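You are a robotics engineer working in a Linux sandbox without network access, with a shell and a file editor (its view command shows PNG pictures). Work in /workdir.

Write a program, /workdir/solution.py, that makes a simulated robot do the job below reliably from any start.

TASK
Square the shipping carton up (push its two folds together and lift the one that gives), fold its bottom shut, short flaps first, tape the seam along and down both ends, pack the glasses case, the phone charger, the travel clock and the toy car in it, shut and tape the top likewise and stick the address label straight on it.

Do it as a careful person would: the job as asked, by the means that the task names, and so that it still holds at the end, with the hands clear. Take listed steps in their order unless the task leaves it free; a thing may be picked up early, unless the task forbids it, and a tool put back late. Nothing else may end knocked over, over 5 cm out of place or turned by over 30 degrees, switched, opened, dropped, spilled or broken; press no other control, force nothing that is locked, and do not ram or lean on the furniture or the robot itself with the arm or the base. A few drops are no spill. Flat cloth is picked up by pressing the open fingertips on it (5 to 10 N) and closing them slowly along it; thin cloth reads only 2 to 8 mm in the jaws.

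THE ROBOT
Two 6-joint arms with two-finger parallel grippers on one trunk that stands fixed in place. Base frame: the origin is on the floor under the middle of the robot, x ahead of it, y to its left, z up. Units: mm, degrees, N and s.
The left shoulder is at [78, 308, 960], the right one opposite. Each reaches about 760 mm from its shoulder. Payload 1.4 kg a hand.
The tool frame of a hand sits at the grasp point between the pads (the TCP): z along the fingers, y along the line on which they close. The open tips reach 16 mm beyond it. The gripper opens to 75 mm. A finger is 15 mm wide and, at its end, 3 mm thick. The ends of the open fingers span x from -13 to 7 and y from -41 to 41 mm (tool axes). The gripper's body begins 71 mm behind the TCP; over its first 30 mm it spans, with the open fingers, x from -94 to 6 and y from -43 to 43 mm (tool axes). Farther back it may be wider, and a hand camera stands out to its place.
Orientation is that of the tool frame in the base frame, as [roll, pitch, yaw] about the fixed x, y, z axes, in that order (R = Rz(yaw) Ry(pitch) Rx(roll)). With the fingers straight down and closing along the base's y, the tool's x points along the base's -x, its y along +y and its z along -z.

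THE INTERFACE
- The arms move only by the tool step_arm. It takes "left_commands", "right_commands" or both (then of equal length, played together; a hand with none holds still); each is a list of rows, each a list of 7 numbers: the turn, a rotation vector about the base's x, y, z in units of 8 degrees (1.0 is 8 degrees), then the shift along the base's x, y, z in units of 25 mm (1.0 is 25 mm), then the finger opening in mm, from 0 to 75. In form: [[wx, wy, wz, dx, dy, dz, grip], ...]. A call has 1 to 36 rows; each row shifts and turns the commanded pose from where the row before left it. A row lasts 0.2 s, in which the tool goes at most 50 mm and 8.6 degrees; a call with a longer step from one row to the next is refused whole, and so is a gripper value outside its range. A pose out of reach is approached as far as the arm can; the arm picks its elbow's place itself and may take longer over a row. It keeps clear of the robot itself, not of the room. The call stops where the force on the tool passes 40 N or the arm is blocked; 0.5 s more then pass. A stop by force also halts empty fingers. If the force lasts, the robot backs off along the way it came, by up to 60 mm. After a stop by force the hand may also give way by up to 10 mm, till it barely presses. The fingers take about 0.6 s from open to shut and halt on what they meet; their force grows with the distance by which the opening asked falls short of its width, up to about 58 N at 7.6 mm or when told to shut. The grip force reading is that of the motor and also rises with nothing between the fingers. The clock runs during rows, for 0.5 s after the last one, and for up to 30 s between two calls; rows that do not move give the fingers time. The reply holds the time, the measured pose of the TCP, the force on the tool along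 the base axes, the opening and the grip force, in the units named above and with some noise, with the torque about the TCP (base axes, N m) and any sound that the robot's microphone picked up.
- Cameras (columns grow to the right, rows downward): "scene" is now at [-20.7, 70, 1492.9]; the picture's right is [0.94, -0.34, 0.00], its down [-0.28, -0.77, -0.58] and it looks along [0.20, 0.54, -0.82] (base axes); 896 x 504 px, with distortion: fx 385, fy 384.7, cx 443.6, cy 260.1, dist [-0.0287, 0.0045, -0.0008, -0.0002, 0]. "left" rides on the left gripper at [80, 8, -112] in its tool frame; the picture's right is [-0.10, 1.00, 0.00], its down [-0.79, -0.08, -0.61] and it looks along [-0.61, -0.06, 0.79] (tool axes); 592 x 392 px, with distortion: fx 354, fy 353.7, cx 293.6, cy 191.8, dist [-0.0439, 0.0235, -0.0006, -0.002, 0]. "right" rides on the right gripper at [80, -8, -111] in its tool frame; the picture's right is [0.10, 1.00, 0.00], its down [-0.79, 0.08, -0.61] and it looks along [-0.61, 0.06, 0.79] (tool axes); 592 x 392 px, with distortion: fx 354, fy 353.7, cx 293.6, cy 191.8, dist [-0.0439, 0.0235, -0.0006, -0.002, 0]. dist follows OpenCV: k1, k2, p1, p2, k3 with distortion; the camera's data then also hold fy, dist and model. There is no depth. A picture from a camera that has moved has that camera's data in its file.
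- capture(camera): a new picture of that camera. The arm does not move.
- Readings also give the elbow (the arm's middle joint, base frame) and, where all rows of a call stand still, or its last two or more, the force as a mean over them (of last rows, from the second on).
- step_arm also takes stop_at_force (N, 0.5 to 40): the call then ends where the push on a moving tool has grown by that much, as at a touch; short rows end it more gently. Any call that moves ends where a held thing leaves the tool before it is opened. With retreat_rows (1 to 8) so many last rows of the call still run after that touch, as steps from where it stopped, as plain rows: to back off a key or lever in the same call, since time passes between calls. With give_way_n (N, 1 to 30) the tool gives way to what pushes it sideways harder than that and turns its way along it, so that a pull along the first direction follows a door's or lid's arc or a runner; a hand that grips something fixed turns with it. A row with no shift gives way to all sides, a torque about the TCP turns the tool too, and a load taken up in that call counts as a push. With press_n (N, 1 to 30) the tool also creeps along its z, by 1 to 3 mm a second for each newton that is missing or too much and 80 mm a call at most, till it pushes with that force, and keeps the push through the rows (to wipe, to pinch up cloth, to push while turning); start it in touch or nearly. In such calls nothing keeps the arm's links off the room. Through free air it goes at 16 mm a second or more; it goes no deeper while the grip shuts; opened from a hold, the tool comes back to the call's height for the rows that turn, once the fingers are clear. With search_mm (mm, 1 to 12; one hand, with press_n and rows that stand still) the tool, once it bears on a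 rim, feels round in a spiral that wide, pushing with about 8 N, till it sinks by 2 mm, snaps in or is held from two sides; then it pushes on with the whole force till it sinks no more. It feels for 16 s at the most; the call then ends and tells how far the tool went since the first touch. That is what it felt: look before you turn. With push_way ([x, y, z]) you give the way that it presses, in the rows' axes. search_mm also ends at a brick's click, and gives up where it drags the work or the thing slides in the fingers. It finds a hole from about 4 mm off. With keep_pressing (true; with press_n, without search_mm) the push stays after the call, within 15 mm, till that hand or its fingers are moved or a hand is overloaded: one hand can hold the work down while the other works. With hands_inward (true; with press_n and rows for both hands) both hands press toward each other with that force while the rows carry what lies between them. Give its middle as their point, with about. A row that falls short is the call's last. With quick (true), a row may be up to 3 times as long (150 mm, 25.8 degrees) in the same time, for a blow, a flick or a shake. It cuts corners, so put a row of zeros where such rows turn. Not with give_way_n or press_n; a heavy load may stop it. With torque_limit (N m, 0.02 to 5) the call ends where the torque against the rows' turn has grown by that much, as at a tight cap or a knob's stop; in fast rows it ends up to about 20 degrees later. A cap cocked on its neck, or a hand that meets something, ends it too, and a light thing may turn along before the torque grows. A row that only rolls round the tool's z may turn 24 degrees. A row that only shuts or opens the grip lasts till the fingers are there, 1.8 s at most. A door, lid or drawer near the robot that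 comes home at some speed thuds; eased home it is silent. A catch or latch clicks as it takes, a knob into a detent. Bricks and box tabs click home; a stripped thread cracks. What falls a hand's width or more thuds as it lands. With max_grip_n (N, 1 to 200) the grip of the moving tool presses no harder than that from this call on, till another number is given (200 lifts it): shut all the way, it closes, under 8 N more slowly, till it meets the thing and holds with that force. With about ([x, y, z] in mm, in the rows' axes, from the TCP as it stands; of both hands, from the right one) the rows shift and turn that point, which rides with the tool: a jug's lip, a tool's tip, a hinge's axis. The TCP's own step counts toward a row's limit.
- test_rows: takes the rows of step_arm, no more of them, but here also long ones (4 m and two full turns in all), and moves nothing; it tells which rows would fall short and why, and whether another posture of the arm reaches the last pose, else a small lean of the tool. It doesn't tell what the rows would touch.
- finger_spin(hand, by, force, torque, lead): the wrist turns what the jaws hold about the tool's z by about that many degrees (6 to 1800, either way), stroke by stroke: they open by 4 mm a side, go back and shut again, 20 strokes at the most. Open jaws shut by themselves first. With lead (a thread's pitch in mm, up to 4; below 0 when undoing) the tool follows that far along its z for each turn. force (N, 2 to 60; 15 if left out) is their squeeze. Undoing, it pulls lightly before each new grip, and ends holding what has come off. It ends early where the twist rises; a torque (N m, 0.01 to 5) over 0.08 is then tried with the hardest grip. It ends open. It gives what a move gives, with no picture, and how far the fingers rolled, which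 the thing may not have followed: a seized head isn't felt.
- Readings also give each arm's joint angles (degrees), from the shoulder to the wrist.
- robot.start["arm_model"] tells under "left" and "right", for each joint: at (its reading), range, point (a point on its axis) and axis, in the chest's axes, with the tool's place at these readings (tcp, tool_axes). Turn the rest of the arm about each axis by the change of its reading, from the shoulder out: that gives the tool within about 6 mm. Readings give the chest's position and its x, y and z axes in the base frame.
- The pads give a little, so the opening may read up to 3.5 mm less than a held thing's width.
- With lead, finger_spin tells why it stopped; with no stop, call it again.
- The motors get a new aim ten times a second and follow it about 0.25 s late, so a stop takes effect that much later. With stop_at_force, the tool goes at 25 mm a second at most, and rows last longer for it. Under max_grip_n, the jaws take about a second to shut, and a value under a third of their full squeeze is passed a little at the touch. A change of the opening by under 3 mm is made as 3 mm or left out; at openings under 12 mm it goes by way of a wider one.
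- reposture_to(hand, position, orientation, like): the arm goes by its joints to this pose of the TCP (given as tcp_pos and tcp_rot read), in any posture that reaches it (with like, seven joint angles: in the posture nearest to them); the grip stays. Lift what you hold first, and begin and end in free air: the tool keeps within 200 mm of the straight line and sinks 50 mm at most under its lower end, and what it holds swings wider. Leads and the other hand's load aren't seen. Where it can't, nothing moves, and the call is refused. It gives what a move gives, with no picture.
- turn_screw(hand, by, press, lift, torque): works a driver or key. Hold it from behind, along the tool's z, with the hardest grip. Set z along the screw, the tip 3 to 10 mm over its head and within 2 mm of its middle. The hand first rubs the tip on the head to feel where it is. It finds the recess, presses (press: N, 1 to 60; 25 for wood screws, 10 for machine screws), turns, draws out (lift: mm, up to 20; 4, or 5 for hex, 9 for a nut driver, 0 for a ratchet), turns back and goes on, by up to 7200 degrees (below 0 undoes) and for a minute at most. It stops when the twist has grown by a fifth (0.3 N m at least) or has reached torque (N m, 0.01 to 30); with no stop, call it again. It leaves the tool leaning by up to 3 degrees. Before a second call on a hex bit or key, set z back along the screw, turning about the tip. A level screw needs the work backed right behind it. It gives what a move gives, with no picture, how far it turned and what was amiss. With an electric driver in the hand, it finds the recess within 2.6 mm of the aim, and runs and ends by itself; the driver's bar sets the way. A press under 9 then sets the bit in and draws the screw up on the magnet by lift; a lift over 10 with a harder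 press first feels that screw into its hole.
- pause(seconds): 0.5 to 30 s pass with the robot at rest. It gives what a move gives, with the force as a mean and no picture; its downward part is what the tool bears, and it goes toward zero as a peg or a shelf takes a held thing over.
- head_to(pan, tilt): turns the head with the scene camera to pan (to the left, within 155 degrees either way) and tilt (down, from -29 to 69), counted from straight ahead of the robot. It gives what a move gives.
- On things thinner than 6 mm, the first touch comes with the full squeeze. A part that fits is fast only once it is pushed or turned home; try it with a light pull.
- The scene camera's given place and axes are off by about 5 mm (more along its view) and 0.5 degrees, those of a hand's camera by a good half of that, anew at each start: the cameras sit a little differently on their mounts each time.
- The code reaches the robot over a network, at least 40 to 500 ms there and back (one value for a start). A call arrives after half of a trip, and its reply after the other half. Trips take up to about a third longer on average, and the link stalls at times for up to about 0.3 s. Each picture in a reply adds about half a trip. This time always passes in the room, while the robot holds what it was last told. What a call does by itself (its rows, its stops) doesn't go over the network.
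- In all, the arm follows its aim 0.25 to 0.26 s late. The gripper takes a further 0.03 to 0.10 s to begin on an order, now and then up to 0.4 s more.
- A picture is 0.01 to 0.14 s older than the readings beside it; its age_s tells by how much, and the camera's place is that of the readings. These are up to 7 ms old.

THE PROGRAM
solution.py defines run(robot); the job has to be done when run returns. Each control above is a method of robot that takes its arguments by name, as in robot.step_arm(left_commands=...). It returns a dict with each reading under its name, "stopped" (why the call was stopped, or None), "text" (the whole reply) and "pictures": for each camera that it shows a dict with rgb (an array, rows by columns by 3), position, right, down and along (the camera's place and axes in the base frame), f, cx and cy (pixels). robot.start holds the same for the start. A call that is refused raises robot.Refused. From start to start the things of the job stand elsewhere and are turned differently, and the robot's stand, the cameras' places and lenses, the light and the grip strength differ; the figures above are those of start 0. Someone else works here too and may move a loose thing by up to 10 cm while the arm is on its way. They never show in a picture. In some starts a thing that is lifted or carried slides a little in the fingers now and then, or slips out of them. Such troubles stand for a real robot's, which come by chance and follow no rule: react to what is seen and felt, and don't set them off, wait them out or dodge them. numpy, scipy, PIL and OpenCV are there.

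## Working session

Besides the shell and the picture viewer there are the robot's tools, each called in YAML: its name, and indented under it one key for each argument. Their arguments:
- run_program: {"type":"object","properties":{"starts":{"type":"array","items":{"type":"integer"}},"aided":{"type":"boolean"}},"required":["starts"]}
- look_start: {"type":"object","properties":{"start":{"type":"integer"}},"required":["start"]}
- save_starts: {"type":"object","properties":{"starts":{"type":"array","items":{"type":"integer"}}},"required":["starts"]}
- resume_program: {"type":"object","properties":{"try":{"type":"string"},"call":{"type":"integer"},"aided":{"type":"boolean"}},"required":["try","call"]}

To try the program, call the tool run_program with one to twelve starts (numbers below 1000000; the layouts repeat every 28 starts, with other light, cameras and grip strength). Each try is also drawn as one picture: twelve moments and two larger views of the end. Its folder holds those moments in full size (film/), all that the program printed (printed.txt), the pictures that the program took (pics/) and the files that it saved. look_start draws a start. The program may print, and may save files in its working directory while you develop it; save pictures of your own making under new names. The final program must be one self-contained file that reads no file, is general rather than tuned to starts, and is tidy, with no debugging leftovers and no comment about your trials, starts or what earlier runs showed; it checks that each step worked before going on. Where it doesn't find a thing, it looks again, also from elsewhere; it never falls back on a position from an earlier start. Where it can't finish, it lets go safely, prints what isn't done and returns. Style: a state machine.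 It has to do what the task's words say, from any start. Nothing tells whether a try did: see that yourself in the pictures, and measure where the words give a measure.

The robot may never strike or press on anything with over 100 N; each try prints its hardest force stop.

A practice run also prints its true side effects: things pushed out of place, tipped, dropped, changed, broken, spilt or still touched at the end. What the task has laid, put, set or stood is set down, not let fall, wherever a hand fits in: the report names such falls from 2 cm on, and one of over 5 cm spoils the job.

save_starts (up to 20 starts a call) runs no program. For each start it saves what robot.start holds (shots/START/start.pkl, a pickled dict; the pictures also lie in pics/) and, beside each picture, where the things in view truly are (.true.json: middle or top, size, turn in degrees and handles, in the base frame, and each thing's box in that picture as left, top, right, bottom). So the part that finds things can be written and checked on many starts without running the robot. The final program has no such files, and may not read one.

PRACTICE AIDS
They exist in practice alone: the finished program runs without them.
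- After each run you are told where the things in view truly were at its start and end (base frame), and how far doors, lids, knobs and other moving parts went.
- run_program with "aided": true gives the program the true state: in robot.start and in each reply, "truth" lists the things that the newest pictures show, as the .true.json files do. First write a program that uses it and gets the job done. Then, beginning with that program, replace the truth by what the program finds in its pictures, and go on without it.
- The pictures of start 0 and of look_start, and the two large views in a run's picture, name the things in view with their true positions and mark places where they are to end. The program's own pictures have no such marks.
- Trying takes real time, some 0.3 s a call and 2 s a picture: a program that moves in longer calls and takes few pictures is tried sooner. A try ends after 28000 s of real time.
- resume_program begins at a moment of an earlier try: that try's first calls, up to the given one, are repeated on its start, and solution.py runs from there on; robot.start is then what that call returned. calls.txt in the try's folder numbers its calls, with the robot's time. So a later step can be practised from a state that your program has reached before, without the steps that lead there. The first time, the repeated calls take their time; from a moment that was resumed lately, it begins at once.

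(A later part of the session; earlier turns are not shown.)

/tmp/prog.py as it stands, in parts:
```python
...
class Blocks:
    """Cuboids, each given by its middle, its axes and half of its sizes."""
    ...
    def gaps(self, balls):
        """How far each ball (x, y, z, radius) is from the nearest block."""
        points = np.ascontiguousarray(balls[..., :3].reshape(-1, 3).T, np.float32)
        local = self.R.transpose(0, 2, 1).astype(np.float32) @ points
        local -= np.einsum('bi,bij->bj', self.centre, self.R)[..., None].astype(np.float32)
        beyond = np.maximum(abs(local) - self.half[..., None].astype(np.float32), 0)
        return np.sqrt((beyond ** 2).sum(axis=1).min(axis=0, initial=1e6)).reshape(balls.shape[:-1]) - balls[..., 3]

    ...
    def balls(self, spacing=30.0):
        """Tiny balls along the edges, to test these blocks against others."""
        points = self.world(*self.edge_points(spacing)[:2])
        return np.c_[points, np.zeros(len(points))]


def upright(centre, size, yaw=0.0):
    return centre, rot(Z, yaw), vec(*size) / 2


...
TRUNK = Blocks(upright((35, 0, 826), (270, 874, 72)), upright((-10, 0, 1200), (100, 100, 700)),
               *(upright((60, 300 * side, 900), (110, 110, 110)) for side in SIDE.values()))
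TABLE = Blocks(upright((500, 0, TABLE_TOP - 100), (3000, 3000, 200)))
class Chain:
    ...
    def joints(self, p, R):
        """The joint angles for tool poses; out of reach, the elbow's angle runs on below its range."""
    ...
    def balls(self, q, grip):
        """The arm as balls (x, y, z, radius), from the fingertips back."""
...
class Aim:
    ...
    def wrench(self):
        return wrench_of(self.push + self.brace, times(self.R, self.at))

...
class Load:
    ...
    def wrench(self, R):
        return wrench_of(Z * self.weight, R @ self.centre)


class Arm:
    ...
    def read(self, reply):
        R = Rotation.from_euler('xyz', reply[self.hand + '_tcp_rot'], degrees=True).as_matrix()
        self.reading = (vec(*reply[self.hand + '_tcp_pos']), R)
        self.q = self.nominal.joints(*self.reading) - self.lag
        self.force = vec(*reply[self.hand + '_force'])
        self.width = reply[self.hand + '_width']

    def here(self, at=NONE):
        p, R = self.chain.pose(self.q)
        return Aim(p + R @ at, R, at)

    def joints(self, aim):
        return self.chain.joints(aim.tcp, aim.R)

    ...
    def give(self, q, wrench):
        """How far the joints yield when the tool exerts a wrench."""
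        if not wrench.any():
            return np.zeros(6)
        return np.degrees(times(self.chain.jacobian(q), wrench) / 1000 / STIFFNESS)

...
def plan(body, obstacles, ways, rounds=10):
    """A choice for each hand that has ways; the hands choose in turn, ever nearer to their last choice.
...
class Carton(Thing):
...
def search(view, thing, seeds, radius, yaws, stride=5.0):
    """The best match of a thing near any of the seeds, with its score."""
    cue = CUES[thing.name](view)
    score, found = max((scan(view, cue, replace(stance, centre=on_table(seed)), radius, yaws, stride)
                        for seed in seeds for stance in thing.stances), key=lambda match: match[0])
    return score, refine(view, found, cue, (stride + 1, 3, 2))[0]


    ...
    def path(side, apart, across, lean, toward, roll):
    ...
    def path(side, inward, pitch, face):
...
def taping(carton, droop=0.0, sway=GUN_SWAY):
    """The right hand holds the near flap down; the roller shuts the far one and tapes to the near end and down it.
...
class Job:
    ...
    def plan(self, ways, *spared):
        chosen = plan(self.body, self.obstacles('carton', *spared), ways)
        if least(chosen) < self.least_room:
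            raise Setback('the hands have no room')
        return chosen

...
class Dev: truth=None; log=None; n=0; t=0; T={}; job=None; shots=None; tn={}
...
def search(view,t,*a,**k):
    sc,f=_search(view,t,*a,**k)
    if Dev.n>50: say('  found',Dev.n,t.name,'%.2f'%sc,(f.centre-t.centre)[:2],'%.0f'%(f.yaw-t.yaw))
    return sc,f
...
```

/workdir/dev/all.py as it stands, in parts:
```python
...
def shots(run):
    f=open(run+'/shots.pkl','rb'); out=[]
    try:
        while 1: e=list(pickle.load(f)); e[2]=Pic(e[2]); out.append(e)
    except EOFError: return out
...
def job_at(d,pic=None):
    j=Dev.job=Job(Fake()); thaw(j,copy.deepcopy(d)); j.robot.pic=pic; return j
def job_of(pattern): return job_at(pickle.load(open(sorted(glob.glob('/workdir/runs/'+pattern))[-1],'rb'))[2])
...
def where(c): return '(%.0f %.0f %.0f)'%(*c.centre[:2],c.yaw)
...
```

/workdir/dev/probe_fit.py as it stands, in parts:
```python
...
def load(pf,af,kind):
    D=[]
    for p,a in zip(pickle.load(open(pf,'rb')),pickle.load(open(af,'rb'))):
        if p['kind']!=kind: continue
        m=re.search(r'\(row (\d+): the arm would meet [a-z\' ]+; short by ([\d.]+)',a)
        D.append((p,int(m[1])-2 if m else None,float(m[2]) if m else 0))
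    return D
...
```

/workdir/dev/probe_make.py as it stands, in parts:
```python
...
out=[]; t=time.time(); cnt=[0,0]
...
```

```bash
cd /workdir && cat src/c_plan.py; grep -A14 "== stick_label" runs/094_start54/log.txt | cut -c1-150 | head -40; grep -A12 "== stick_label 614" runs/094_start58/log.txt | cut -c1-150
```

```text
# ---------------------------------------------------------------- planning

AMPLE, ENOUGH, SCANT = 25.0, 12.0, 6.0           # room: more is no better, it is not worth making more, it barely does
# How much nearer than the forearm each ball may come to the work: the fingertips touch it.
LEEWAY = np.r_[np.repeat((99, 99, 22, 17, 15, 14, 14, 14), 2), [12] * (len(HAND_BALLS) + 2), [0] * 7]
GUARDED = [25, 26, 27, 30, 31, 32]               # the balls of wrist and camera


class Ways:
    """The paths that a hand may take: a function of some numbers, and the lowest, best and highest of each."""

    def __init__(self, path, *ranges, load=None, fuss=16, room=AMPLE):
        self.path, self.load, self.fuss, self.room = path, load, fuss, np.clip(room, -AMPLE, AMPLE)
        self.low, self.best, self.high = np.array(ranges, float).T

    def draw(self, rng, about, spread):
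        reach, count = (self.high - self.low) * spread, min(6 ** len(about), 300)
        low, high = np.maximum(self.low, about - reach), np.minimum(self.high, about + reach)
        return np.vstack([about, rng.uniform(low, high, (count, len(about)))])

    def oddness(self, numbers):
        return self.fuss * (((numbers - self.best) / (self.high - self.low + 1e-9)) ** 2).sum(axis=1)


@dataclass
class Choice:
    """One of a hand's ways, and the room that it leaves to joint limits, obstacles and the other arm."""
    ways: Ways
    numbers: np.ndarray
    room: float = -1e3
    merit: float = -1e3
    balls: np.ndarray = None

    @property
    def aims(self):
        return self.ways.path(*self.numbers)


def choose(arm, ways, numbers, obstacles, other):
    """The best of some ways, given the other arm's balls at each aim of its path."""
    aims, load = ways.path(*numbers.T[..., None]), ways.load or arm.load
    q = np.stack([np.broadcast_to(arm.joints(aim), (len(numbers), 6)) for aim in aims], axis=1)
    room = np.minimum((q - Q_LOW) * (3, 3, 0.9, 3, 3, 3), (Q_HIGH - q) * 3).min(axis=(1, 2), initial=ways.room)
    if room.max() < -AMPLE:
        return Choice(ways, numbers[room.argmax()], room.max(), room.max())
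    kept = np.argsort(-np.minimum(room + AMPLE * (np.arange(len(room)) == 0), 12), kind='stable')[:50]
    wrenches = [np.broadcast_to(aim.wrench + load.wrench(aim.R), (len(numbers), 6)) for aim in aims]
    numbers, q, room = numbers[kept], q[kept], room[kept]
    balls = np.stack([arm.balls(q[:, k], aim.grip, load) for k, aim in enumerate(aims)], axis=1)
    # The robot keeps itself clear of where it is told to be, which under a push is not where it is.
    told = arm.nominal.balls(q + arm.give(q, np.stack(wrenches, axis=1)[kept]), 0)[..., GUARDED, :]
    gaps = [(aim.near + TABLE).gaps(balls[:, k, :len(LEEWAY)]) + LEEWAY for k, aim in enumerate(aims)]
    gaps += [obstacles.gaps(balls) + 5 * (balls[..., 3] < 18), TRUNK.gaps(told)]
    balls = np.concatenate([balls, told], axis=-2)
    if other is not None:
        gaps.append(gaps_between(balls, other) - 8)
    room = np.min([room, *(gap.reshape(len(room), -1).min(axis=1) for gap in gaps)], axis=0)
    merit = room - ways.oddness(numbers)
    best = merit.argmax()
    return Choice(ways, numbers[best], room[best], merit[best], balls[best])


def plan(body, obstacles, ways, rounds=10):
    """A choice for each hand that has ways; the hands choose in turn, ever nearer to their last choice.

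    Of a list of such ways the best is taken; of a tuple, all of which are needed, the worst.
    """
    if not isinstance(ways, dict):
        plans = [plan(body, obstacles, one, rounds) for one in ways]
        return max(plans, key=partial(least, measure='merit')) if isinstance(ways, list) else min(plans, key=least)
    rng = np.random.default_rng(0)
    chosen = {hand: Choice(ways[hand], ways[hand].best) for hand in ways}
    for spread, hand in itertools.product((1, 0.5, 0.2, 1, 0.5, 0.3, 0.2, 0.15, 0.1, 0.06)[:rounds], ways):
        idle = body.arms[OTHER[hand]]
        other = chosen[idle.hand].balls if idle.hand in ways else idle.balls(idle.q)
        numbers = ways[hand].draw(rng, chosen[hand].numbers, spread)
        chosen[hand] = choose(body.arms[hand], ways[hand], numbers, obstacles, other)
        if chosen[hand].balls is None:
            return {hand: chosen[hand]}
    return chosen


def least(chosen, measure='room'):
    return min(getattr(choice, measure) for choice in chosen.values())
== stick_label 542 t 1242.2 cpu 248.4
  plan r 25/23 [ 14   0 294 233]
  found 544 label 0.76 [ 1.2 -3. ] 0
  plan r 20/19 [-28  13   0] l 25/23 [ 23 -48 218]
  >> 546 the right wrist leant on something, up to 5 N
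  >> 547 the right wrist leant on something, up to 10 N
  >> 548 the right wrist leant on something, up to 10 N
SETBACK something is in the hand's way ['stick_label', 'approach', 'settle', 'settle']
== recover 548 t 1260.6 cpu 249.7
  >> 549 the right wrist leant on something, up to 5 N
549 back l 0,1,1 p0 w75 rw=88 C=512,-42,792/-67/90
  >> 550 the right wrist leant on something, up to 5 N
550 back r -1,-2,1 p0 w31 rw=88 C=512,-42,792/-67/90
  seen 552 (456 -110 -69.4) S c90 [90 90 90 90] -> (449 -74 -65.9) S c90 [90 90 90 90] 0.91 err [ 7. -0.  1.] 1.1 
== stick_label 552 t 1267.8 cpu 250.0
  plan r 25/23 [ 14   0 294 233]
  found 558 label 0.80 [-0.5 -0.6] -0
  plan r 20/19 [-26  13   0] l 25/24 [ 15 -46 228]
564 stic r 2,0,7 p0 w30 rw=88 C=512,-42,792/-67/90
569 set_ r 2,1,11 p0 w0 rw=88 C=512,-42,792/-67/90 label=666,-358,821/-102/5
570 stic r 1,0,4 p0 w0 rw=88 C=512,-42,792/-67/90 label=645,-352,895/-102/27
573 stic r 1,0,0 p0 w0 rw=88 C=512,-42,792/-67/90 label=427,-120,868/24/23
574 stic r 1,1,5 p0 w0 rw=88 C=512,-42,792/-67/90 label=432,-126,852/24/6
580 stic l -1,0,0 p8 w0  C=512,-42,792/-67/90
581 stic r 1,0,-1 p0 w14  C=512,-42,792/-67/90 label=433,-127,847/24/0
582 stic l 1,-3,-4 p0 w0  C=512,-42,792/-67/90
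== smooth_label 582 t 1327.1 cpu 252.1
  seen 584 (449 -74 -65.9) S c90 [90 90 90 90] -> (450 -74 -65.3) S c90 [90 90 90 90] 0.92 err [ 8. -0.  1.] 1.7 
  plan r 25/25 [  2   0 163]
== stick_label 614 t 1638.4 cpu 345.1
  plan r 24/15 [ 29  -1  65 297]
  found 620 label 0.86 [-0.2 -0.3] -0
  plan r 20/18 [32 12  0] l 21/20 [ 18 -47 199]
624 stic r 1,-2,3 p0 w29 
627 set_ r 2,1,8 p0 w0  label=768,-205,820/-73/4
628 stic r 0,1,-3 p0 w0  label=748,-212,890/-73/26
630 stic r -1,1,1 p0 w0  label=506,56,868/-139/23
631 stic r 2,-1,4 p0 w0  label=506,59,852/-139/7
638 stic l -3,4,2 p8 w0 
639 stic r 2,0,0 p0 w14  label=505,60,847/-140/0
640 stic l 5,-1,9 p0 w0  label=504,60,845/-140/0
== smooth_label 640 t 1699.3 cpu 347.1
```

```bash
cd /workdir && cat > /tmp/a.py <<'E'
import sys; sys.path.insert(0,'dev')
from all import *
for s,n,h in ((58,597,'right'),(58,610,'right'),(54,548,'right'),(59,306,'left')):
    j=job_of('094_start%d/s%04d*'%(s,n)); a=j.body.arms[h]
    b=a.balls(a.q)
    print(s,n,'force',a.force,'tcp',a.here().tcp,'aim',a.aim.tcp,'reading',a.reading[0])
    for nm,B in [(k,t.bulk) for k,t in j.things.items() if k!='table']+[('TABLE',TABLE),('TRUNK',TRUNK)]:
        g=B.gaps(b)
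        if g.min()<45: print('   ',nm,g.argmin(),g.min().round(),b[g.argmin()])
E
python3 /tmp/a.py
```

```text
58 597 force [-1.5 -3.   7.3] tcp [ 684.3 -198.3  837.2] aim [ 679.1 -196.7  817. ] reading [ 680.  -184.6  845.3]
    carton 27 -6.0 [619.6 -78.8 859.4  20. ]
    label 1 5.0 [ 693.1 -199.1  818.8    5. ]
    feeder 1 44.0 [ 693.1 -199.1  818.8    5. ]
58 610 force [ 0.3 -1.3  4.1] tcp [ 681.7 -196.7  831.4] aim [ 678.5 -196.6  817.2] reading [ 677.6 -183.   839.4]
    carton 27 -9.0 [618.8 -76.8 855.8  20. ]
    tray 15 43.0 [ 591.1 -239.9  813.7   17. ]
    label 1 7.0 [ 689.9 -197.6  812.7    5. ]
54 548 force [-0.9 -0.9  3.3] tcp [ 604.5 -299.8  831.7] aim [ 599.1 -308.5  817.2] reading [ 606.4 -303.1  815.5]
    carton 26 -20.0 [ 445.3 -231.5  860.7   36. ]
    tray 15 42.0 [ 506.9 -323.4  813.4   17. ]
    label 1 12.0 [ 612.3 -302.2  812.7    5. ]
59 306 force [1.2 0.3 2.4] tcp [295.7 130.5 928.1] aim [291.  135.9 918.9] reading [296.3 125.4 940.1]
    carton 1 -4.0 [302.6  93.3 944.1   5. ]
    TRUNK 27 37.0 [158.3 129.8 918.7  20. ]
```

```bash
cd /workdir && grep -A22 "== stick_label" runs/094_start62/log.txt | cut -c1-150 | head -24; for s in 53 57 59 61 64; do echo "-- $s"; grep -A12 "== stick_label" runs/094_start$s/log.txt | grep -E "plan r.* l |label=|>>" | sed 's/ C=[^ ]*//; s/ [a-z]*w=[0-9]*//g' | cut -c1-110; done
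```

```text
== stick_label 615 t 1383.8 cpu 301.7
  plan r 25/22 [ 18  -3  56 234]
  found 621 label 0.57 [ 5.4 -5.7] 0
  plan r 20/18 [-39  12   0] l 25/22 [ 23 -35 243]
624 stic r -1,3,-1 p0 w30 
626 set_ r 2,-1,7 p0 w4  label=718,-343,818/-68/0
627 stic r -21,4,-81 p0 w6  label=682,-343,828/-68/2
630 stic r 1,-1,-4 p0 w0  label=561,-53,865/9/22
632 stic r -1,0,4 p0 w0  label=563,-57,851/10/3
639 stic l -4,1,-1 p8 w0  C=612,38,792/-53/90 label=564,-57,850/10/1
640 stic r -2,-1,1 p0 w14  C=612,38,792/-53/90 label=564,-58,846/11/2
641 stic l -3,0,-7 p0 w0  C=612,39,792/-53/90
== smooth_label 641 t 1432.8 cpu 303.8
  seen 643 (541 -10 -54.4) S c90 [90 90 90 90] -> (541 -11 -53.4) S c90 [90 90 90 90] 0.97  
  plan r 25/12 [17 22 98]
655 perf r 2,2,5 p0 w0 
  seen 657 (541 -11 -53.4) S c90 [90 90 90 90] -> (541 -11 -53.4) S c90 [90 90 90 90] 0.96  
SETBACK the label does not lie straight on the carton ['smooth_label']
== recover 658 t 1491.7 cpu 307.4
659 back l -3,-2,1 p0 w0 
660 back r -4,0,6 p0 w0 
  seen 662 (541 -11 -53.4) S c90 [90 90 90 90] -> (541 -11 -53.3) S c90 [90 90 90 90] 0.97  
== smooth_label 662 t 1495.4 cpu 307.7
-- 53
  plan r 19/15 [-62  15   0] l 25/23 [ 22 -51 230]
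608 set_ r 2,-3,12 p0 w0  label=560,-439,820/-78/0
609 stic r 2,0,3 p0 w0  label=542,-437,890/-80/27
612 stic r -1,1,3 p0 w0  label=408,-181,870/16/25
615 stic r -2,3,4 p0 w0  label=411,-185,852/18/10
623 stic r 1,0,0 p0 w14  label=411,-187,846/18/3
-- 57
  plan r 20/17 [-60  14   0] l 25/24 [ 19 -47 214]
672 set_ r -4,-4,8 p0 w3 label=442,-508,821/-124/6
673 stic r -5,5,-56 p0 w2 label=425,-489,840/-130/23
676 stic r -2,0,0 p0 w0 label=466,-91,867/11/23
681 stic r -2,2,3 p0 w0 label=471,-99,851/14/0
-- 59
  plan r 20/19 [25 12  0] l 24/24 [ 15 -60 187]
872 set_ r 2,1,9 p0 w0 label=600,-231,820/-74/4
873 stic r -1,0,-3 p0 w0 label=579,-240,889/-74/28
879 stic r 0,-1,5 p0 w0 label=467,28,871/-135/27
882 stic r 3,-2,3 p0 w0 label=466,31,853/-136/7
887 stic r 2,-2,5 p0 w14 label=465,31,846/-138/0
-- 61
  plan r 15/8 [39 20  0] l 22/21 [ 16 -41 212]
647 set_ r 2,0,14 p0 w0 label=499,-346,824/-101/10
648 stic r -1,0,2 p0 w0 label=474,-347,890/-101/31
651 stic r -2,-3,0 p0 w0 label=487,30,871/-132/36
654 stic r 1,-7,7 p0 w0 label=485,33,857/-134/14
661 stic l 0,1,4 p8 w0  label=485,34,856/-134/13
662 stic r 2,4,-1 p0 w14  label=482,34,846/-136/0
-- 64
  plan r 20/19 [26 11  0] l 21/20 [ 19 -36 189]
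657 set_ r 1,1,9 p0 w0  label=703,-152,820/-77/4
658 stic r 1,1,2 p0 w0  label=685,-160,894/-77/26
661 stic r -1,0,1 p0 w0  label=491,15,870/-138/26
662 stic r 0,0,0 p0 w0  label=488,22,852/-138/7
670 stic r 0,0,-1 p0 w14  label=487,22,845/-139/0
```

```bash
cd /workdir && for s in 53 63 60; do echo "-- $s"; awk '/== square_up/{p=1} /== tip_over|== recover/{p=0} p' runs/094_start$s/log.txt | grep -v "seen\|== " | sed 's/ C=\([0-9-]*,[0-9-]*\),742/ C\1/' | cut -c1-100 | head -46; done
```

```text
-- 53
  plan l 25/23 [117 -10  11  -3 203] r 25/25 [120   0   0   0 180]
55 perf l -2,-2,-4 p0 w0 r -1,-1,-2 p0 w0 
  plan l 17/17 [ 7 46  0] r 16/15 [18 10 33  3 -1]
62 feel l -11,8,1 p4 w0 r -8,-1,3 p4 w75 
  feel [-1.3, 0.9]
63 squa l 3,-2,3 p0 w0 r -2,-1,-1 p0 w75 
64 squa r 0,1,-1 p0 w75 
65 hold l 3,-3,5 p0 w0 
70 hold l -2,-1,0 p0 w0 
73 hold l -3,2,-1 p13 w0 
74 swin r 6,-1,0 p4 w75 
75 swin r 3,2,1 p1 w75 
76 squa r 1,2,-1 p0 w75 
77 squa l 3,2,2 p0 w0 
78 hold l 1,3,1 p0 w0 
83 hold l 0,-2,-1 p0 w0 
86 hold l -3,2,-3 p13 w0 
87 swin r 6,2,3 p4 w75 
89 swin r 4,2,33 p3 w75 
91 squa r 0,1,-1 p0 w75 
92 squa l 1,1,1 p0 w0 
-- 63
  plan l 25/20 [109  -2  21   4 185] r 25/21 [128  27   9  -3 147]
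58 perf l 1,-2,4 p0 w0 r -1,-1,-3 p0 w0  C532,243/-102/0
  plan l 17/17 [ 7 46  0] r 25/22 [23  8 65 12 18]
64 feel l -11,2,5 p4 w0 r -5,-3,3 p4 w75  C532,243/-102/0
  feel [3.2, 1.5]
65 squa l 4,-3,3 p0 w0 r -1,0,-3 p0 w75  C532,243/-102/0
66 squa r 3,3,5 p0 w75  C532,243/-102/0
71 hold l 1,-3,1 p0 w0  C532,243/-102/0
76 hold l -2,0,-1 p0 w0  C535,242/-103/0
78 hold l -7,1,-4 p13 w0  C536,242/-103/0
79 swin r 11,28,16 p4 w75  C539,249/-104/0
80 swin r 1,10,9 p1 w75  C=539,248,743/-104/1
81 squa r -2,2,0 p0 w75  C537,246/-103/0
82 squa l -1,0,0 p0 w0  C537,246/-103/0
83 hold l 1,-1,0 p0 w0  C537,246/-103/0
88 hold l -1,2,-2 p0 w0  C544,242/-104/0
93 hold l -5,0,-3 p13 w0  C547,242/-105/0
94 swin r 8,29,18 p4 w75  C548,243/-105/0
96 swin r -6,7,7 p3 w75  C548,243/-105/0
97 squa r -3,1,-2 p0 w75  C548,243/-105/0
98 squa l 3,-1,3 p0 w0  C548,243/-105/0
SETBACK the carton has fallen flat again ['square_up']
  plan l 17/17 [ 7 46  0] r 25/21 [25 12 65 15 26]
112 feel l -13,0,5 p4 w0 r -7,-5,3 p4 w75  C548,243/-105/0
  feel [2.8, 1.4]
113 squa l 3,-3,3 p0 w0 r -3,-1,-1 p0 w75  C548,243/-105/0
114 squa r 0,-1,4 p0 w75  C548,243/-105/0
118 hold l 1,-3,1 p0 w0  C548,243/-105/0
123 hold l 0,1,0 p0 w0  C552,242/-106/0
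124 hold l -5,1,-3 p13 w0  C552,242/-106/0
125 swin r 7,-2,-3 p4 w75  C555,247/-104/0
126 swin r 5,7,6 p1 w75  C=556,249,746/-105/2
127 squa r 2,3,1 p0 w75  C=552,242,746/-104/2
128 squa l 1,0,2 p0 w0  C553,242/-104/0
129 hold l -1,0,-2 p0 w0  C553,242/-104/0
131 hold l 1,1,3 p0 w0  C564,244/-107/0
136 hold l -7,1,-5 p13 w0  C565,244/-107/0
137 swin r 13,28,19 p4 w75  C567,246/-108/0
139 swin r -1,5,5 p3 w75  C567,246/-108/0
140 squa r 2,1,-3 p0 w75  C567,246/-108/0
141 squa l 3,-1,3 p0 w0  C567,246/-108/0
SETBACK the carton has fallen flat again ['square_up']
  plan l 13/13 [ 0 46  0] r 25/18 [27 19 74 15 28]
152 feel l -11,1,4 p4 w0 r -7,-5,4 p4 w75  C567,246/-108/0
  feel [2.1, 2.0]
153 squa l 4,0,4 p0 w0 r -4,-2,-5 p0 w75  C567,246/-108/0
-- 60
  plan l 25/25 [121  -5   4  -6 183] r 25/21 [129  19  10  14 133]
58 perf l 1,-1,4 p0 w0 r 2,1,5 p0 w0 
  plan l 17/17 [ 7 44 -4] r 22/14 [18 29 56 31 29]
67 feel l -10,6,0 p4 w0 r -8,-3,4 p4 w75 
  feel [-1.6, 2.2]
68 squa l 2,1,1 p0 w0 r -7,-3,-8 p0 w75 
69 squa r 1,4,5 p0 w75 
72 hold l 0,3,-1 p0 w0 
76 hold l 0,1,-2 p0 w0 
80 hold l -8,1,-4 p13 w0 
81 swin r -8,27,5 p4 w75 
82 swin r -3,7,1 p1 w75 
83 squa r -3,9,-1 p0 w75 
84 squa l -1,1,2 p0 w0 
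85 hold l -1,0,2 p0 w0 
88 hold l 0,-3,1 p0 w0 
90 hold l -4,1,-3 p13 w0 
91 swin r -10,26,7 p4 w75 
93 swin r -13,4,-4 p3 w75 
94 squa r -3,-4,-7 p0 w75 
95 squa l 1,2,2 p0 w0 
SETBACK the carton has fallen flat again ['square_up']
  plan l 13/13 [ 0 46  0] r 24/12 [38 24 66 37 35]
109 feel l -10,3,1 p4 w0 r -8,-5,4 p4 w75 
  feel [-1.5, 1.5]
110 squa l 3,-2,3 p0 w0 r -8,-3,-6 p0 w75 
111 squa r -3,0,4 p0 w75 
113 hold l -1,-1,1 p0 w0 
117 hold l -2,-1,-1 p0 w0 
120 hold l -7,-3,-4 p13 w0 
121 swin r -11,23,5 p4 w75 
122 swin r -4,8,2 p1 w75 
123 squa r -4,8,-1 p0 w75 
124 squa l -2,2,1 p0 w0 
125 hold l 4,1,6 p0 w0 
130 hold l 3,3,5 p0 w0 
135 hold l 2,4,6 p13 w0 
136 swin r -13,25,6 p4 w75 kbf=4
138 swin r -11,6,-2 p3 w75 kbf=4
139 squa r 0,1,-8 p0 w75 kbf=4
140 squa l -12,0,-10 p0 w0 
SETBACK the carton has fallen flat again ['square_up']
  plan l 25/25 [119  -6   5 -10 187] r 25/17 [128  32  16  10 122]
151 perf l -3,2,-7 p0 w0 r -2,-2,-4 p0 w0 
  plan l 17/17 [ 7 45  0] r 25/15 [25 33 58 41 25]
158 feel l -7,1,1 p4 w0 r -8,-4,4 p4 w75 
```

```bash
cd /workdir && python3 - <<'E'
import glob,re
for f in sorted(glob.glob('runs/09[14]_start*/log.txt')):
    t=open(f).read()
    for blk in re.split(r'== ',t):
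        if blk.startswith('square_up'):
            pl=re.findall(r'plan l \S+ (\[.*?\]) r \S+ (\[.*?\])',blk)
            sw=re.findall(r'swin r (\S+) p\d w75 ?(.*)',blk); ho=re.findall(r'hold l (\S+) p13',blk); fe=re.findall(r'feel (\[.*\])',blk)
            def c(x):
                m=re.search(r'/(-?\d+)/(\d+)',x); w=re.search(r'rw=(\d+)',x)
                return ('t'+m[2] if m else '')+(' rw'+w[1] if w else '')
            print(f[5:8],f[14:16],'FAIL' if 'SETBACK' in blk else 'ok  ',re.sub(' +',' ',pl[-1][1]) if pl else '',*fe,'pin',*ho,'sw',*['%s %s|'%(a,c(b)) for a,b in sw[::2]])
E
```

```text
091 41 ok   [ 18 -10 48 -14 -1] [-0.2, 2.0] pin -3,2,-1 -2,2,0 sw 1,-4,-2 t0| -1,-6,-1 t0|
091 42 ok   [22 20 55 28 17] [-0.9, 2.0] pin -2,-2,-2 -2,-2,-1 sw -1,-3,-6 | 1,-4,-4 |
091 43 ok   [30 35 48 43 16] [-0.8, 6.3] pin -2,-2,-2 -2,0,-2 sw 5,-1,-5 t0| 0,3,-5 t0|
091 44 ok   [25 23 47 37 31] [-2.6, 2.7] pin -4,-2,-2 -3,-1,-2 sw 3,-1,-5 | -1,3,-2 |
091 45 ok   [25 5 34 6 0] [1.0, -1.0] pin -3,0,-3 -2,-1,-3 sw 4,3,-4 | -2,7,-3 |
091 46 FAIL [26 2 44 10 20] [0.3, 0.2] pin -6,1,-4 -3,1,-2 sw 10,25,11 t0| 10,24,10 t0|
091 46 ok   [25 3 47 12 19] [-0.2, 0.1] pin -5,0,-2 -1,0,-2 sw 8,0,1 t0| 5,-1,3 t0|
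091 47 FAIL [24 7 59 17 30] [-1.0, 1.4] pin sw
091 47 FAIL [24 7 59 17 30] [-2.4, 1.2] pin sw
091 47 FAIL [24 7 59 17 30] [-0.9, 1.2] pin sw
091 47 FAIL [24 7 59 17 30] [-1.4, 1.0] pin sw
091 48 FAIL [18 12 43 2 10] [2.9, 2.5] pin -4,4,-3 -7,5,-5 sw 4,-1,-3 t0| 12,24,6 t0|
091 48 ok   [24 15 42 10 16] [2.6, 2.1] pin -3,1,-1 -4,2,-3 sw 5,-1,2 t0| 3,3,2 t0|
091 49 ok   [23 4 63 3 28] [-1.3, -0.2] pin -2,0,-1 -2,-1,-1 sw 5,1,0 t0| 6,-3,0 t0|
091 50 ok   [25 0 35 0 0] [1.0, 0.7] pin -3,-2,-3 -2,0,-3 sw 3,2,-1 t0| -1,6,-1 t0|
091 51 ok   [25 0 35 0 0] [-0.4, -0.5] pin -4,-1,-2 -5,0,-3 sw 9,-3,0 t0| 10,2,2 t0|
091 52 ok   [19 18 49 27 8] [-2.2, 2.6] pin -3,0,-1 -2,-1,-2 sw 7,2,2 t0| 4,4,3 t0|
094 53 ok   [18 10 33 3 -1] [-1.3, 0.9] pin -3,2,-1 -3,2,-3 sw 6,-1,0 | 6,2,3 |
094 54 ok   [18 12 35 1 0] [0.7, 2.8] pin -2,1,-2 -2,1,-2 sw 2,1,-2 t0| 0,2,-1 t0|
094 55 ok   [25 0 35 0 0] [-0.9, 1.2] pin -2,1,-2 -2,1,-2 sw -1,2,-4 | -3,6,-5 |
094 57 FAIL [18 -2 36 -3 0] [0.0, 0.2] pin -8,3,-6 -6,2,-7 sw 20,12,7 t0| 21,15,7 t0|
094 57 ok   [25 0 35 0 0] [-1.2, 0.2] pin -3,0,-2 -4,-1,-4 sw 7,-5,1 t0| 8,-4,1 t0|
094 58 ok   [26 34 52 40 30] [-0.3, 2.1] pin -3,1,-1 -3,1,-2 sw 5,-2,-6 t0| 5,2,-2 t0|
094 59 FAIL [ 21 5 38 -10 -1] [0.6, 0.6] pin -8,3,-4 sw 20,25,15 |
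094 59 FAIL [24 0 37 2 3] [0.6, 0.2] pin -7,-1,-4 -4,-2,-3 sw 23,23,19 | 20,24,17 |
094 59 FAIL [25 2 39 1 3] [0.7, 0.1] pin -3,-3,-2 -7,0,-5 sw 7,-1,1 | 22,26,19 |
094 59 ok   [24 0 37 2 3] [0.6, 0.0] pin -4,0,-1 -3,-1,-2 sw 6,-4,2 | 6,-2,3 |
094 60 FAIL [18 29 56 31 29] [-1.6, 2.2] pin -8,1,-4 -4,1,-3 sw -8,27,5 | -10,26,7 |
094 60 FAIL [38 24 66 37 35] [-1.5, 1.5] pin -7,-3,-4 2,4,6 sw -11,23,5 | -13,25,6 |
094 60 ok   [25 33 58 41 25] [-1.3, 2.3] pin -3,-2,-1 -2,-1,-1 sw 8,-2,-2 | 7,1,5 |
094 61 FAIL [25 2 34 0 -1] [1.4, -0.2] pin -7,5,-4 -6,7,-5 sw 20,19,16 | 19,21,15 |
094 61 ok   [25 0 35 0 0] [1.6, 0.1] pin -3,1,-1 0,0,-2 sw 6,-4,1 | 7,-5,4 |
094 62 ok   [24 3 34 2 -1] [0.3, 1.7] pin -4,1,-3 -4,2,-4 sw 9,-1,-1 t0| 10,1,1 t0|
094 63 FAIL [23 8 65 12 18] [3.2, 1.5] pin -7,1,-4 -5,0,-3 sw 11,28,16 t0| 8,29,18 t0|
094 63 FAIL [25 12 65 15 26] [2.8, 1.4] pin -5,1,-3 -7,1,-5 sw 7,-2,-3 t0| 13,28,19 t0|
094 63 FAIL [27 19 74 15 28] [2.1, 2.0] pin -6,-1,-2 -8,0,-6 sw 8,-4,-1 t0| 15,29,23 t0|
094 63 ok   [25 5 74 19 28] [1.8, 1.2] pin -7,-2,-2 -3,-2,-3 sw 2,-6,-3 t0| 4,-3,5 t0|
094 64 ok   [26 9 45 19 15] [-0.1, 1.7] pin -4,1,-2 -2,-1,-1 sw 4,1,-3 t0| 3,0,-1 t0|
```

```bash
cd /workdir; grep -B7 -A8 "SETBACK the arm was stopped (out" runs/094_start64/log.txt | cut -c1-250; echo; grep -B9 "SETBACK the arm was stopped (out" runs/094_start63/log.txt | cut -c1-250 | head -12; echo;  grep -B6 -A22 "SETBACK the arm was stopped (stopped" runs/094_start63/log.txt | cut -c1-200
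```

```text
  handle 6.6
  plan l 15/15 [48] r 25/23 [ 74  27  91 154]
520 tape r -4,-4,-5 p14 w0 ktf=53 C=426,31,792/152/90 R[18 16 88] b48 y-1
521 tape l 1,-1,5 p0 w22 ktf=53 C=426,31,792/152/90 R[17 16 69] b48 y-1
  >> 526 heard: rip, rip, rip, rip
  >> 527 left hand out of reach, approached as far as the arm can: row 15 (row 15: the arm would meet the robot's body; short by 6.0 mm and 0.0 degrees)
527 tape l 0,0,0 p0 w22 r 0,0,0 p0 w0  C=426,31,792/152/90 R[-141    3  -21] b55 y-1
SETBACK the arm was stopped (out of reach) ['tape', 'go']
== recover 527 t 1298.6 cpu 331.6
529 reco l 0,0,0 p0 w22  C=426,31,792/152/90 R[-141    3  -21] b55 y-1
530 back l 4,-18,-12 p0 w22  C=426,31,792/152/90 R[-141    1   29] b60 y-5
532 back r 13,1,11 p0 w0  C=400,43,792/148/90 R[-132   10   30] b57 y1
SETBACK the arm has no free way ['recover', 'park', 'travel']
== recover 532 t 1306.1 cpu 334.7
533 reco l 0,-1,0 p0 w22  C=400,43,792/148/90 R[-130    9   32] b57 y1
534 back l 0,0,0 p0 w22  C=400,43,792/148/90 R[-132   10   31] b57 y1

  handle 8.7
  plan l 20/20 [48] r 25/24 [ 75  20 102 166]
755 tape r -3,-5,-3 p14 w0 ktf=53 C=382,3,792/145/90 R[14 16 73] b46 y0
756 tape l 0,3,-3 p0 w22 ktf=53 C=382,3,792/145/90 R[16 16 55] b46 y0
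  >> 760 heard: rip, rip, rip, rip
  >> 761 heard: rip, rip
761 tape l -5,3,-2 p6 w22 r -3,-5,-3 p14 w0  C=382,3,792/145/90 R[-125   16  -41] b51 y1
  >> 762 left hand out of reach, approached as far as the arm can: row 4 (row 4: the arm would meet the robot's body; short by 7.0 mm and 0.0 degrees)
762 tape l 0,0,0 p0 w22 r 0,0,0 p0 w0  C=382,3,792/145/90 R[-125   16  -60] b51 y1
SETBACK the arm was stopped (out of reach) ['tape', 'go']
--
  handle 8.0

409 take l -2,-2,-1 p0 w60  C=547,161,866/135/90
413 set_ l 1,-1,0 p0 w22  C=547,161,866/135/90
  handle 7.7
415 take l 2,0,1 p0 w22  C=547,161,866/135/90
  plan l 22/22 [48] r 25/21 [ 75  32  83 150]
  >> 418 stopped in row 9 (left hand): the held thing left the tool; the commanded pose is now the measured one
SETBACK the arm was stopped (stopped in row 9 (left hand): the held thing left the tool; the commanded pose is now the measured one) ['tape', 'begin', 'approach', 'travel', 'travel', 'follow', 'go']
== recover 418 t 1127.1 cpu 219.1
420 reco l 14,1,32 p0 w0  C=547,161,866/135/90
421 back l -2,0,-3 p0 w0  C=547,161,866/135/90
423 back r 0,0,0 p0 w0  C=547,161,866/135/90
  seen 425 (506 102 -45.5) S c90 [90 90 90 90] -> (506 103 -46.1) S c90 [90 90 90 90] 0.93 err [ -96. -111.    1.] -181.1 
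== tape 425 t 1138.2 cpu 219.5
  plan l 25/24 [  8   0 112 228]
  found 427 gun 0.49 [ 0.1 -6.4] 12
  plan l 25/25 [ 0 60]
  plan l 25/25 [ 0 60]
434 take l -1,-1,5 p0 w60  C=547,161,866/135/90
439 set_ l -2,-1,-2 p0 w0  C=547,161,866/135/90
SETBACK the hand has missed the tape gun ['tape', 'take_gun']
== recover 439 t 1163.4 cpu 220.9
440 back l 2,1,0 p0 w0  C=547,161,866/135/90
441 back r -1,-1,1 p0 w0  C=547,161,866/135/90
  seen 443 (506 103 -46.1) S c90 [90 90 90 90] -> (506 103 -46.1) S c90 [90 90 90 90] 0.94 err [ -96. -111.    1.] -181.1 
== tape 443 t 1171.4 cpu 221.2
  plan l 25/24 [  6   4 266 228]
  found 445 gun 0.40 [1.5 0.6] -6
  found 445 gun 0.47 [60.  31.1] -140
  found 447 gun 0.82 [20.7 29.7] -73
```

```bash
cd /workdir && cat > /tmp/a.py <<'E'
import sys; sys.path.insert(0,'dev')
from all import *
for s,n in ((64,527),(63,762),(63,804),(63,842)):
    j=job_of('094_start%d/s%04d*'%(s,n)); a=j.body.left
    for nm,q in (('meas',a.q),('cmd',a.nominal.joints(*a.command))):
        b=a.nominal.balls(q,22); g=TRUNK.gaps(b); o=np.argsort(g)[:3]
        print(s,n,nm,q.round(),[(int(i),int(g[i]),b[i].round().astype(int).tolist()) for i in o])
for s,n in ((64,518),(63,753)):
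    S=[e for e in shots('runs/094_start%d'%s) if n-3<e[0]<n+3]
    for e in S:
        j=job_at(e[3]); a=j.body.left; print(s,e[0],'bias',a.bias,where(j.things['carton']))
        ch=j.plan(taping(j.things['carton'],2)); 
        for k,aim in enumerate(ch['left'].aims):
            q=a.joints(aim); q2=q+a.give(q,aim.wrench+a.load.wrench(aim.R))
            if k>10:
                g=TRUNK.gaps(a.nominal.balls(q2,22)); g2=TRUNK.gaps(a.nominal.balls(q2+a.bias,22)); print('  ',k,g.argmin(),g.min().round(),g2.argmin(),g2.min().round(),end='')
        print()
E
python3 /tmp/a.py; cat runs/09[14]_start*/log.txt | grep "  found" | awk '{print $3,$4}' | sort -k1,1 -k2,2n | awk '{a[$1]=a[$1]" "substr($2,3)} END{for(k in a)print k,substr(a[k],1,150)}'
```

```text
64 527 meas [ 81.  -2. 142.  72. 154.   5.] [(32, 21, [92, 89, 1074, 43]), (30, 22, [94, 73, 977, 36]), (31, 35, [96, 62, 1034, 22])]
64 527 cmd [ 81.  -3. 142.  74. 158.   6.] [(32, 22, [92, 89, 1077, 43]), (30, 24, [95, 75, 980, 36]), (31, 35, [96, 63, 1036, 22])]
63 762 meas [ 78.  -4. 150.  55. 156. -12.] [(16, 29, [144, 207, 951, 19]), (15, 29, [179, 157, 908, 17]), (30, 36, [105, 83, 962, 36])]
63 762 cmd [ 79.  -5. 150.  55. 160. -12.] [(16, 34, [148, 204, 958, 19]), (30, 35, [104, 82, 965, 36]), (15, 40, [184, 153, 918, 17])]
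63 804 meas [ 78.  -4. 151.  53. 156. -13.] [(15, 28, [180, 155, 906, 17]), (16, 31, [146, 205, 950, 19]), (22, 35, [151, 151, 916, 19])]
63 804 cmd [ 78.  -5. 150.  54. 160. -13.] [(16, 35, [150, 203, 957, 19]), (30, 37, [106, 80, 965, 36]), (15, 39, [186, 152, 916, 17])]
63 842 meas [ 77.  -6. 151.  53. 156. -14.] [(16, 29, [147, 209, 951, 19]), (15, 31, [182, 159, 908, 17]), (22, 37, [153, 155, 918, 19])]
63 842 cmd [ 77.  -6. 151.  53. 161. -14.] [(16, 33, [151, 207, 958, 19]), (30, 41, [109, 84, 968, 36]), (15, 42, [188, 156, 919, 17])]
64 519 bias [-0.4 -0.9  0.7 -2.  -0.1 -1.4] (462 97 -28)
  plan l 19/19 [48] r 25/22 [ 76  28  87 164]
   11 30 24.0 30 25.0   12 30 23.0 30 24.0   13 32 33.0 30 36.0   14 27 19.0 27 18.0   15 32 60.0 32 62.0   16 32 95.0 32 95.0   17 32 66.0 32 68.0   18 32 56.0 32 58.0   19 32 56.0 32 58.0
63 754 bias [-0.1  0.5 -0.3  1.   0.6  0.4] (440 62 -36)
  plan l 21/21 [48] r 25/23 [ 76  21 104 169]
   11 30 31.0 30 32.0   12 16 25.0 16 26.0   13 30 31.0 30 31.0   14 27 23.0 27 25.0   15 32 62.0 32 61.0   16 32 84.0 32 85.0   17 32 65.0 32 65.0   18 30 58.0 30 59.0   19 30 58.0 30 59.0
table  62 62 65 65 68 68 68 68 68 69 70 70 72 72 73 73 73 74 74 74 75 76 76
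clock  01 34 34 35 35 35 37 37 37 37 38 38 39 39 39 39 39 39 39 39 39 39 39 41 55 57 60 61 62 62 63 64 64 65 65 66 66 68 68 69 71 71 71 71 71 71 71 71 71 71
gun  13 20 37 37 38 40 41 42 42 42 42 43 43 43 44 44 45 45 45 45 45 46 46 46 47 47 47 47 48 48 48 48 49 49 49 49 49 50 50 51 51 51 51 51 52 52 52 53 53 53
feeder  46 58 58 58 59 61 63 65 65 66 67 67 69 71 71 74 75 76 76 76 77 77 77
car  35 42 59 66 67 67 68 69 69 70 70 70 71 73 73 73 75 75 76 76 76 76 77 78 78 78 79 79 79 80 80 80 80 81 81 82 82 83 83 84 85
leaflet  55 57 58 58 59 60 60 60 60 61 62 63 63 63 63 64 64 65 66 66 67 72 77
label  12 13 20 21 21 22 22 23 23 24 24 26 27 27 27 28 28 28 28 31 32 37 38 39 40 40 41 44 44 44 44 45 47 47 47 47 49 49 49 49 50 50 50 50 51 52 52 52 53 53
charger  46 77 80 81 84 84 85 85 86 86 86 86 86 86 86 86 86 86 86 86 86 86 86 86 86 86 86 86 86 86 86 86 86 86 86 86 86 86 86 86 86 86
case  11 54 57 57 58 60 62 62 63 63 63 63 63 64 64 64 65 65 65 65 65 65 66 66 66 66 67 67 67 68 68 68 69 71 71 71 73 73 74 76 78
tray  67 71 74 75 75 75 76 77 77 77 78 79 79 79 79 80 80 80 81 81 81 82 82
```

```bash
cd /workdir && cat > /tmp/a.py <<'E'
import sys; sys.path.insert(0,'dev')
from all import *
Dev.log=open('/dev/null','w')
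rows=[]
for run in sorted(glob.glob('runs/09[14]_start*')):
    try: S=shots(run)
    except Exception: continue
    for e in S:
        if e[1]=='left' and e[6]=='tape' and e[5][-2:]==['view','raw'] and e[5][-3]=='tape' or (e[1]=='left' and e[6]=='tape' and 'take_gun' not in e[5] and 'check_tape' not in e[5]):
            j=job_at(e[3]); a=j.body.left
            if a.load.weight<3: continue
            aims=taping(j.things['carton'],2)['left'].path(48); Q=[]
            for aim in aims[9:]:
                q=a.joints(aim); Q.append(q+a.give(q,aim.wrench+a.load.wrench(aim.R))+a.bias)
            Q=np.vstack([np.linspace(x,y,6)[:-1] for x,y in zip(Q,Q[1:])]); B=a.nominal.balls(Q,22); out=[]
            for k in range(3):
                g=Blocks(upright((35, 0, 826), (270, 874, 72)) if k==0 else upright((-10, 0, 1200), (100, 100, 700)) if k==1 else upright((60, 300, 900), (110, 110, 110))).gaps(B[:,:35])
                i=np.unravel_index(g.argmin(),g.shape); out.append((int(g.min()),int(i[1]),round(9+i[0]/5,1),B[i][:3].round().astype(int).tolist()))
            rows.append((min(o[0] for o in out),run[5:],e[0],where(j.things['carton']),out))
for r in sorted(rows)[:16]: print(r[1:4],*['%d b%d @%.1f %s'%o for o in r[4]])
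E
python3 /tmp/a.py; grep -h "would meet" runs/09*/log.txt | cut -c1-20 | tr '\n' ' '; head -c 1500 dev/probe_make.py
```

```text
('094_start55', 477, '(463 -23 -34)') 47 b22 @14.0 [177, 24, 929] 12 b32 @12.0 [96, 34, 1082] 71 b27 @14.0 [140, 166, 993]
('094_start57', 556, '(458 -56 -36)') 55 b22 @14.0 [179, -7, 936] 13 b32 @11.0 [96, 17, 1130] 96 b27 @14.0 [144, 139, 992]
('094_start57', 237, '(422 -44 -48)') 126 b15 @14.0 [189, 66, 1004] 14 b30 @12.0 [90, 55, 1102] 99 b27 @14.0 [149, 220, 1067]
('094_start64', 519, '(462 97 -28)') 42 b22 @14.0 [170, 109, 923] 24 b30 @12.0 [94, 76, 979] 17 b27 @14.0 [125, 246, 991]
('091_start49', 494, '(502 143 -22)') 63 b16 @14.0 [189, 174, 942] 70 b32 @12.0 [128, 122, 1092] 20 b27 @14.0 [144, 252, 984]
('091_start44', 845, '(474 95 -27)') 48 b22 @14.0 [176, 91, 929] 21 b32 @12.0 [97, 81, 1082] 21 b27 @14.0 [127, 230, 992]
('094_start63', 799, '(441 61 -36)') 36 b22 @14.0 [163, 125, 917] 28 b30 @12.4 [95, 85, 987] 22 b27 @14.0 [127, 260, 996]
('094_start63', 834, '(441 61 -36)') 35 b22 @14.0 [163, 124, 916] 27 b30 @12.4 [95, 83, 986] 22 b27 @14.0 [127, 258, 996]
('094_start63', 754, '(440 62 -36)') 35 b22 @14.0 [162, 127, 917] 28 b30 @12.4 [94, 85, 985] 24 b27 @14.0 [127, 260, 998]
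('094_start63', 877, '(442 61 -36)') 37 b22 @14.0 [164, 123, 919] 29 b30 @12.2 [94, 86, 986] 24 b27 @14.0 [129, 257, 997]
('091_start49', 530, '(510 145 -24)') 66 b16 @14.0 [198, 189, 943] 89 b30 @12.0 [159, 92, 1020] 27 b27 @14.0 [154, 267, 983]
('091_start45', 558, '(461 -56 -44)') 63 b22 @14.0 [184, 23, 943] 29 b26 @12.0 [101, 72, 1020] 75 b27 @14.0 [167, 173, 993]
('094_start53', 514, '(468 -51 -37)') 53 b22 @14.0 [194, 15, 930] 29 b32 @12.0 [113, 37, 1086] 80 b27 @14.0 [155, 159, 988]
('094_start61', 556, '(447 21 -40)') 48 b22 @14.0 [176, 101, 929] 33 b30 @12.0 [106, 74, 1010] 29 b27 @14.0 [143, 243, 995]
('091_start44', 902, '(475 117 -36)') 63 b22 @14.0 [190, 163, 942] 90 b30 @12.0 [128, 141, 1044] 35 b16 @12.0 [162, 252, 982]
('091_start43', 637, '(476 122 -34)') 53 b22 @14.0 [192, 163, 931] 88 b30 @12.0 [132, 134, 1033] 36 b16 @12.0 [165, 250, 980]
  >> 762 left hand o   >> 804 left hand o   >> 842 left hand o   >> 885 left hand o   >> 527 left hand o # probes for the robot's own collision check
exec(open('/workdir/dev/all.py').read())
rng=np.random.default_rng(1); C={h:Chain(h) for h in HANDS}
R0=axes(-Z,X); R0=Rotation.from_euler('xyz',[180,0,180],degrees=True).as_matrix()
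home={h:(vec(380,SIDE[h]*250,950),R0) for h in HANDS}
def line(a,b,n):
    s=np.arange(1,n+1)[:,None]/n; return a[0]+(b[0]-a[0])*s, from_rotvec(rotvec(b[1]@a[1].T)*s)@a[1]
def gaps(P,G):
    Q={h:C[h].joints(*P[h]) for h in HANDS}; B={h:C[h].balls(Q[h],G[h]) for h in HANDS}
    return np.minimum(*[joint_room(Q[h]) for h in HANDS]),np.minimum(*[TRUNK.gaps(B[h]).min(-1) for h in HANDS]),gaps_between(B['left'],B['right']).min(-1)
def rows(a,P,g):
    out=[]
    for p,R in zip(*P): out.append([float(v) for v in (*rotvec(R@a[1].T)/8,*(p-a[0])/25,g)]); a=(p,R)
    return out
def rand(h,c,sp,lean=75):
    return c+rng.uniform(-1,1,3)*sp, axes(leaning(heading(rng.uniform(0,360)),rng.uniform(0,lean)),heading(rng.uniform(0,360)))
out=[]; t=time.time(); cnt=[0,0]
while len(out)<2000:
    kind=int(cnt[1]<cnt[0]*1.5); G={h:float(rng.choice([0,75])) for h in HANDS}; base=dict(home); movers=HANDS if kind else [rng.choice(HANDS)]
    c=vec(rng.uniform(380,560),rng.uniform(-150,250),rng.uniform(800,950))
    for h in movers:
        for _ in range(50):
            base[h]=rand(h,c+Y*SIDE[h]*60,vec(90,90,70)) if kind else rand(h,vec(300,SIDE[h]*150,800),vec(110,330,60))
            if joint_room(C[h].joints(*base[h]))>5: break
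    if min(np.array(gaps(base,G))-(3,25,25)
```

```bash
cd /workdir && awk '/== tip_over/{p=1} p' runs/094_start60/log.txt | cut -c1-200 | head -48
```

```text
== tip_over 186 t 371.5 cpu 54.1
  plan l 18/12 [ -5  -2   0 -12  13]
193 perf l 3,0,-8 p0 w40 rw=84 C=356,316,866/-64/90
  seen 195 (440 341 -63.7) S c90 [0 0 0 0] -> (430 338 -64.5) S c85 [0 0 0 0] 0.76 err [ 2. -5.  1.] -0.5 
  seen 195 (440 341 -63.7) L c85 [0 0 0 0] -> (478 364 -63.8) L c84 [0 0 0 0] 0.46 err [ 119.   55. -124.] 0.2 
== fold_short_flaps 195 t 399.9 cpu 56.0
  plan l 25/25 [  0 -11   0   0   0]
201 perf l -2,-3,-1 p0 w40 rw=75 C=301,269,866/-80/90
  seen 203 (358 259 -90.4) S c85 [0 0 0 0] -> (379 259 -80.4) S c76 [0 0 0 0] 0.89 err [ 1. -4.  1.] -0.4 
  seen 203 (430 338 -64.5) S c85 [0 0 0 0] -> (393 320 -70.4) S c104 [0 0 0 0] 0.28 err [28.  9.  1.] 9.6 
SETBACK the carton is out of square ['fold_short_flaps']
== recover 203 t 448.2 cpu 89.6
204 back l -1,1,1 p0 w40  C=301,269,866/-80/90
205 back r -3,1,2 p0 w75  C=301,269,866/-80/90
  seen 207 (379 259 -80.4) S c76 [0 0 0 0] -> (379 259 -80.4) S c76 [0 0 0 0] 0.90 err [ 1. -4.  1.] -0.4 
== fold_short_flaps 207 t 452.9 cpu 90.2
  plan l 25/25 [ -1 -11   0   0   0] r 25/16 [-12  55   0  -5   0]
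214 perf l 0,1,-2 p0 w40 r 0,-1,0 p0 w40 rw=89 C=303,250,866/-79/90
  seen 216 (379 259 -80.4) S c90 [0 0 0 0] -> (379 259 -79.7) S c90 [0 0 0 0] 0.87 err [ 1. -5.  1.] -0.7 
  seen 216 (379 259 -80.4) S c76 [0 0 0 0] -> (379 259 -79.7) S c90 [0 0 0 0] 0.87 err [ 1. -5.  1.] -0.7 
  plan l 18/17 [11 21  0] r 18/16 [ 11 -32   0]
224 insi l 0,-4,3 p2 w75 r -1,4,1 p2 w75 lbf=5 rbf=4 rw=88 C=303,252,866/-79/90
225 insi l 0,-1,3 p4 w75 r 0,0,2 p4 w75 lbf=16 rbf=14 rw=88 C=303,252,866/-79/90
226 insi l 0,-4,3 p4 w75 r 0,-1,4 p4 w75 lbf=32 rbf=28 rw=88 C=304,252,866/-79/90
227 insi l -1,-4,3 p4 w75 r 0,4,1 p5 w75 lbf=46 rbf=48 rw=88 C=304,252,866/-79/90
228 insi l -1,-4,4 p4 w75 r 0,3,1 p4 w75 lbf=58 rbf=62 rw=88 C=304,252,866/-79/90
229 insi l -1,-6,1 p4 w75 r 0,3,3 p4 w75 lbf=74 rbf=74 rw=88 C=304,252,866/-79/90
230 insi l -2,-5,-2 p4 w75 r 1,4,-3 p4 w75 lbf=88 rbf=94 rw=88 C=303,252,866/-79/90
231 insi l -2,-5,2 p3 w60 r 0,3,0 p3 w60 lbf=116 rbf=123 rw=88 C=303,252,866/-79/90
232 insi l -2,-2,1 p3 w40 r -1,3,4 p3 w40 lbf=140 rbf=140 rw=88 C=303,252,866/-80/90
233 insi l -3,0,-1 p3 w30 r -1,-2,-6 p4 w28 lbf=150 rbf=156 rw=88 C=303,252,866/-80/90
  >> 234 stopped in row 2 (left hand): the held thing left the tool; the commanded pose is now the measured one
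234 insi l 0,0,0 p0 w18 r 0,0,0 p0 w20 lbf=163 rbf=164 rw=88 C=303,252,866/-79/90
SETBACK the arm was stopped (stopped in row 2 (left hand): the held thing left the tool; the commanded pose is now the measured one) ['fold_short_flaps', 'perform', 'insist', 'go']
== recover 234 t 531.9 cpu 124.0
236 reco r 1,7,3 p0 w46 lbf=163 rbf=145 rw=88 C=303,251,867/-79/90
238 back l -6,3,-8 p0 w19 lbf=162 rbf=158 rw=88 C=300,256,895/-77/89
  >> 239 stopped in row 4 (left hand): the held thing left the tool; the commanded pose is now the measured one
239 back r 0,0,0 p0 w46 lbf=162 rbf=146 rw=87 C=301,252,904/-77/91
  >> 243 stopped in row 14 (right hand): the force on the tool passed its limit at 44 N (the readings are from after the stop); the commanded pose is now the measured one
SETBACK the arm was stopped (stopped in row 14 (right hand): the force on the tool passed its limit at 44 N (the readings are from after the stop); the commanded pose is now the measured one) ['recove
== recover 243 t 549.7 cpu 127.4
  >> 245 stopped in row 1 (right hand): the held thing left the tool; the commanded pose is now the measured one
245 reco l 0,0,0 p0 w25 lbf=137 rbf=149 rw=86 C=329,138,1198/-72/47
  >> 247 heard: thud
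247 reco r -1,-1,-3 p0 w74 rbf=103 rw=87 C=512,245,927/-137/159
249 back l 0,0,0 p0 w46 rbf=102 rw=87 C=529,160,895/-151/180
250 back r 0,0,-1 p0 w74 rbf=102 rw=87 C=529,160,895/-151/180
```

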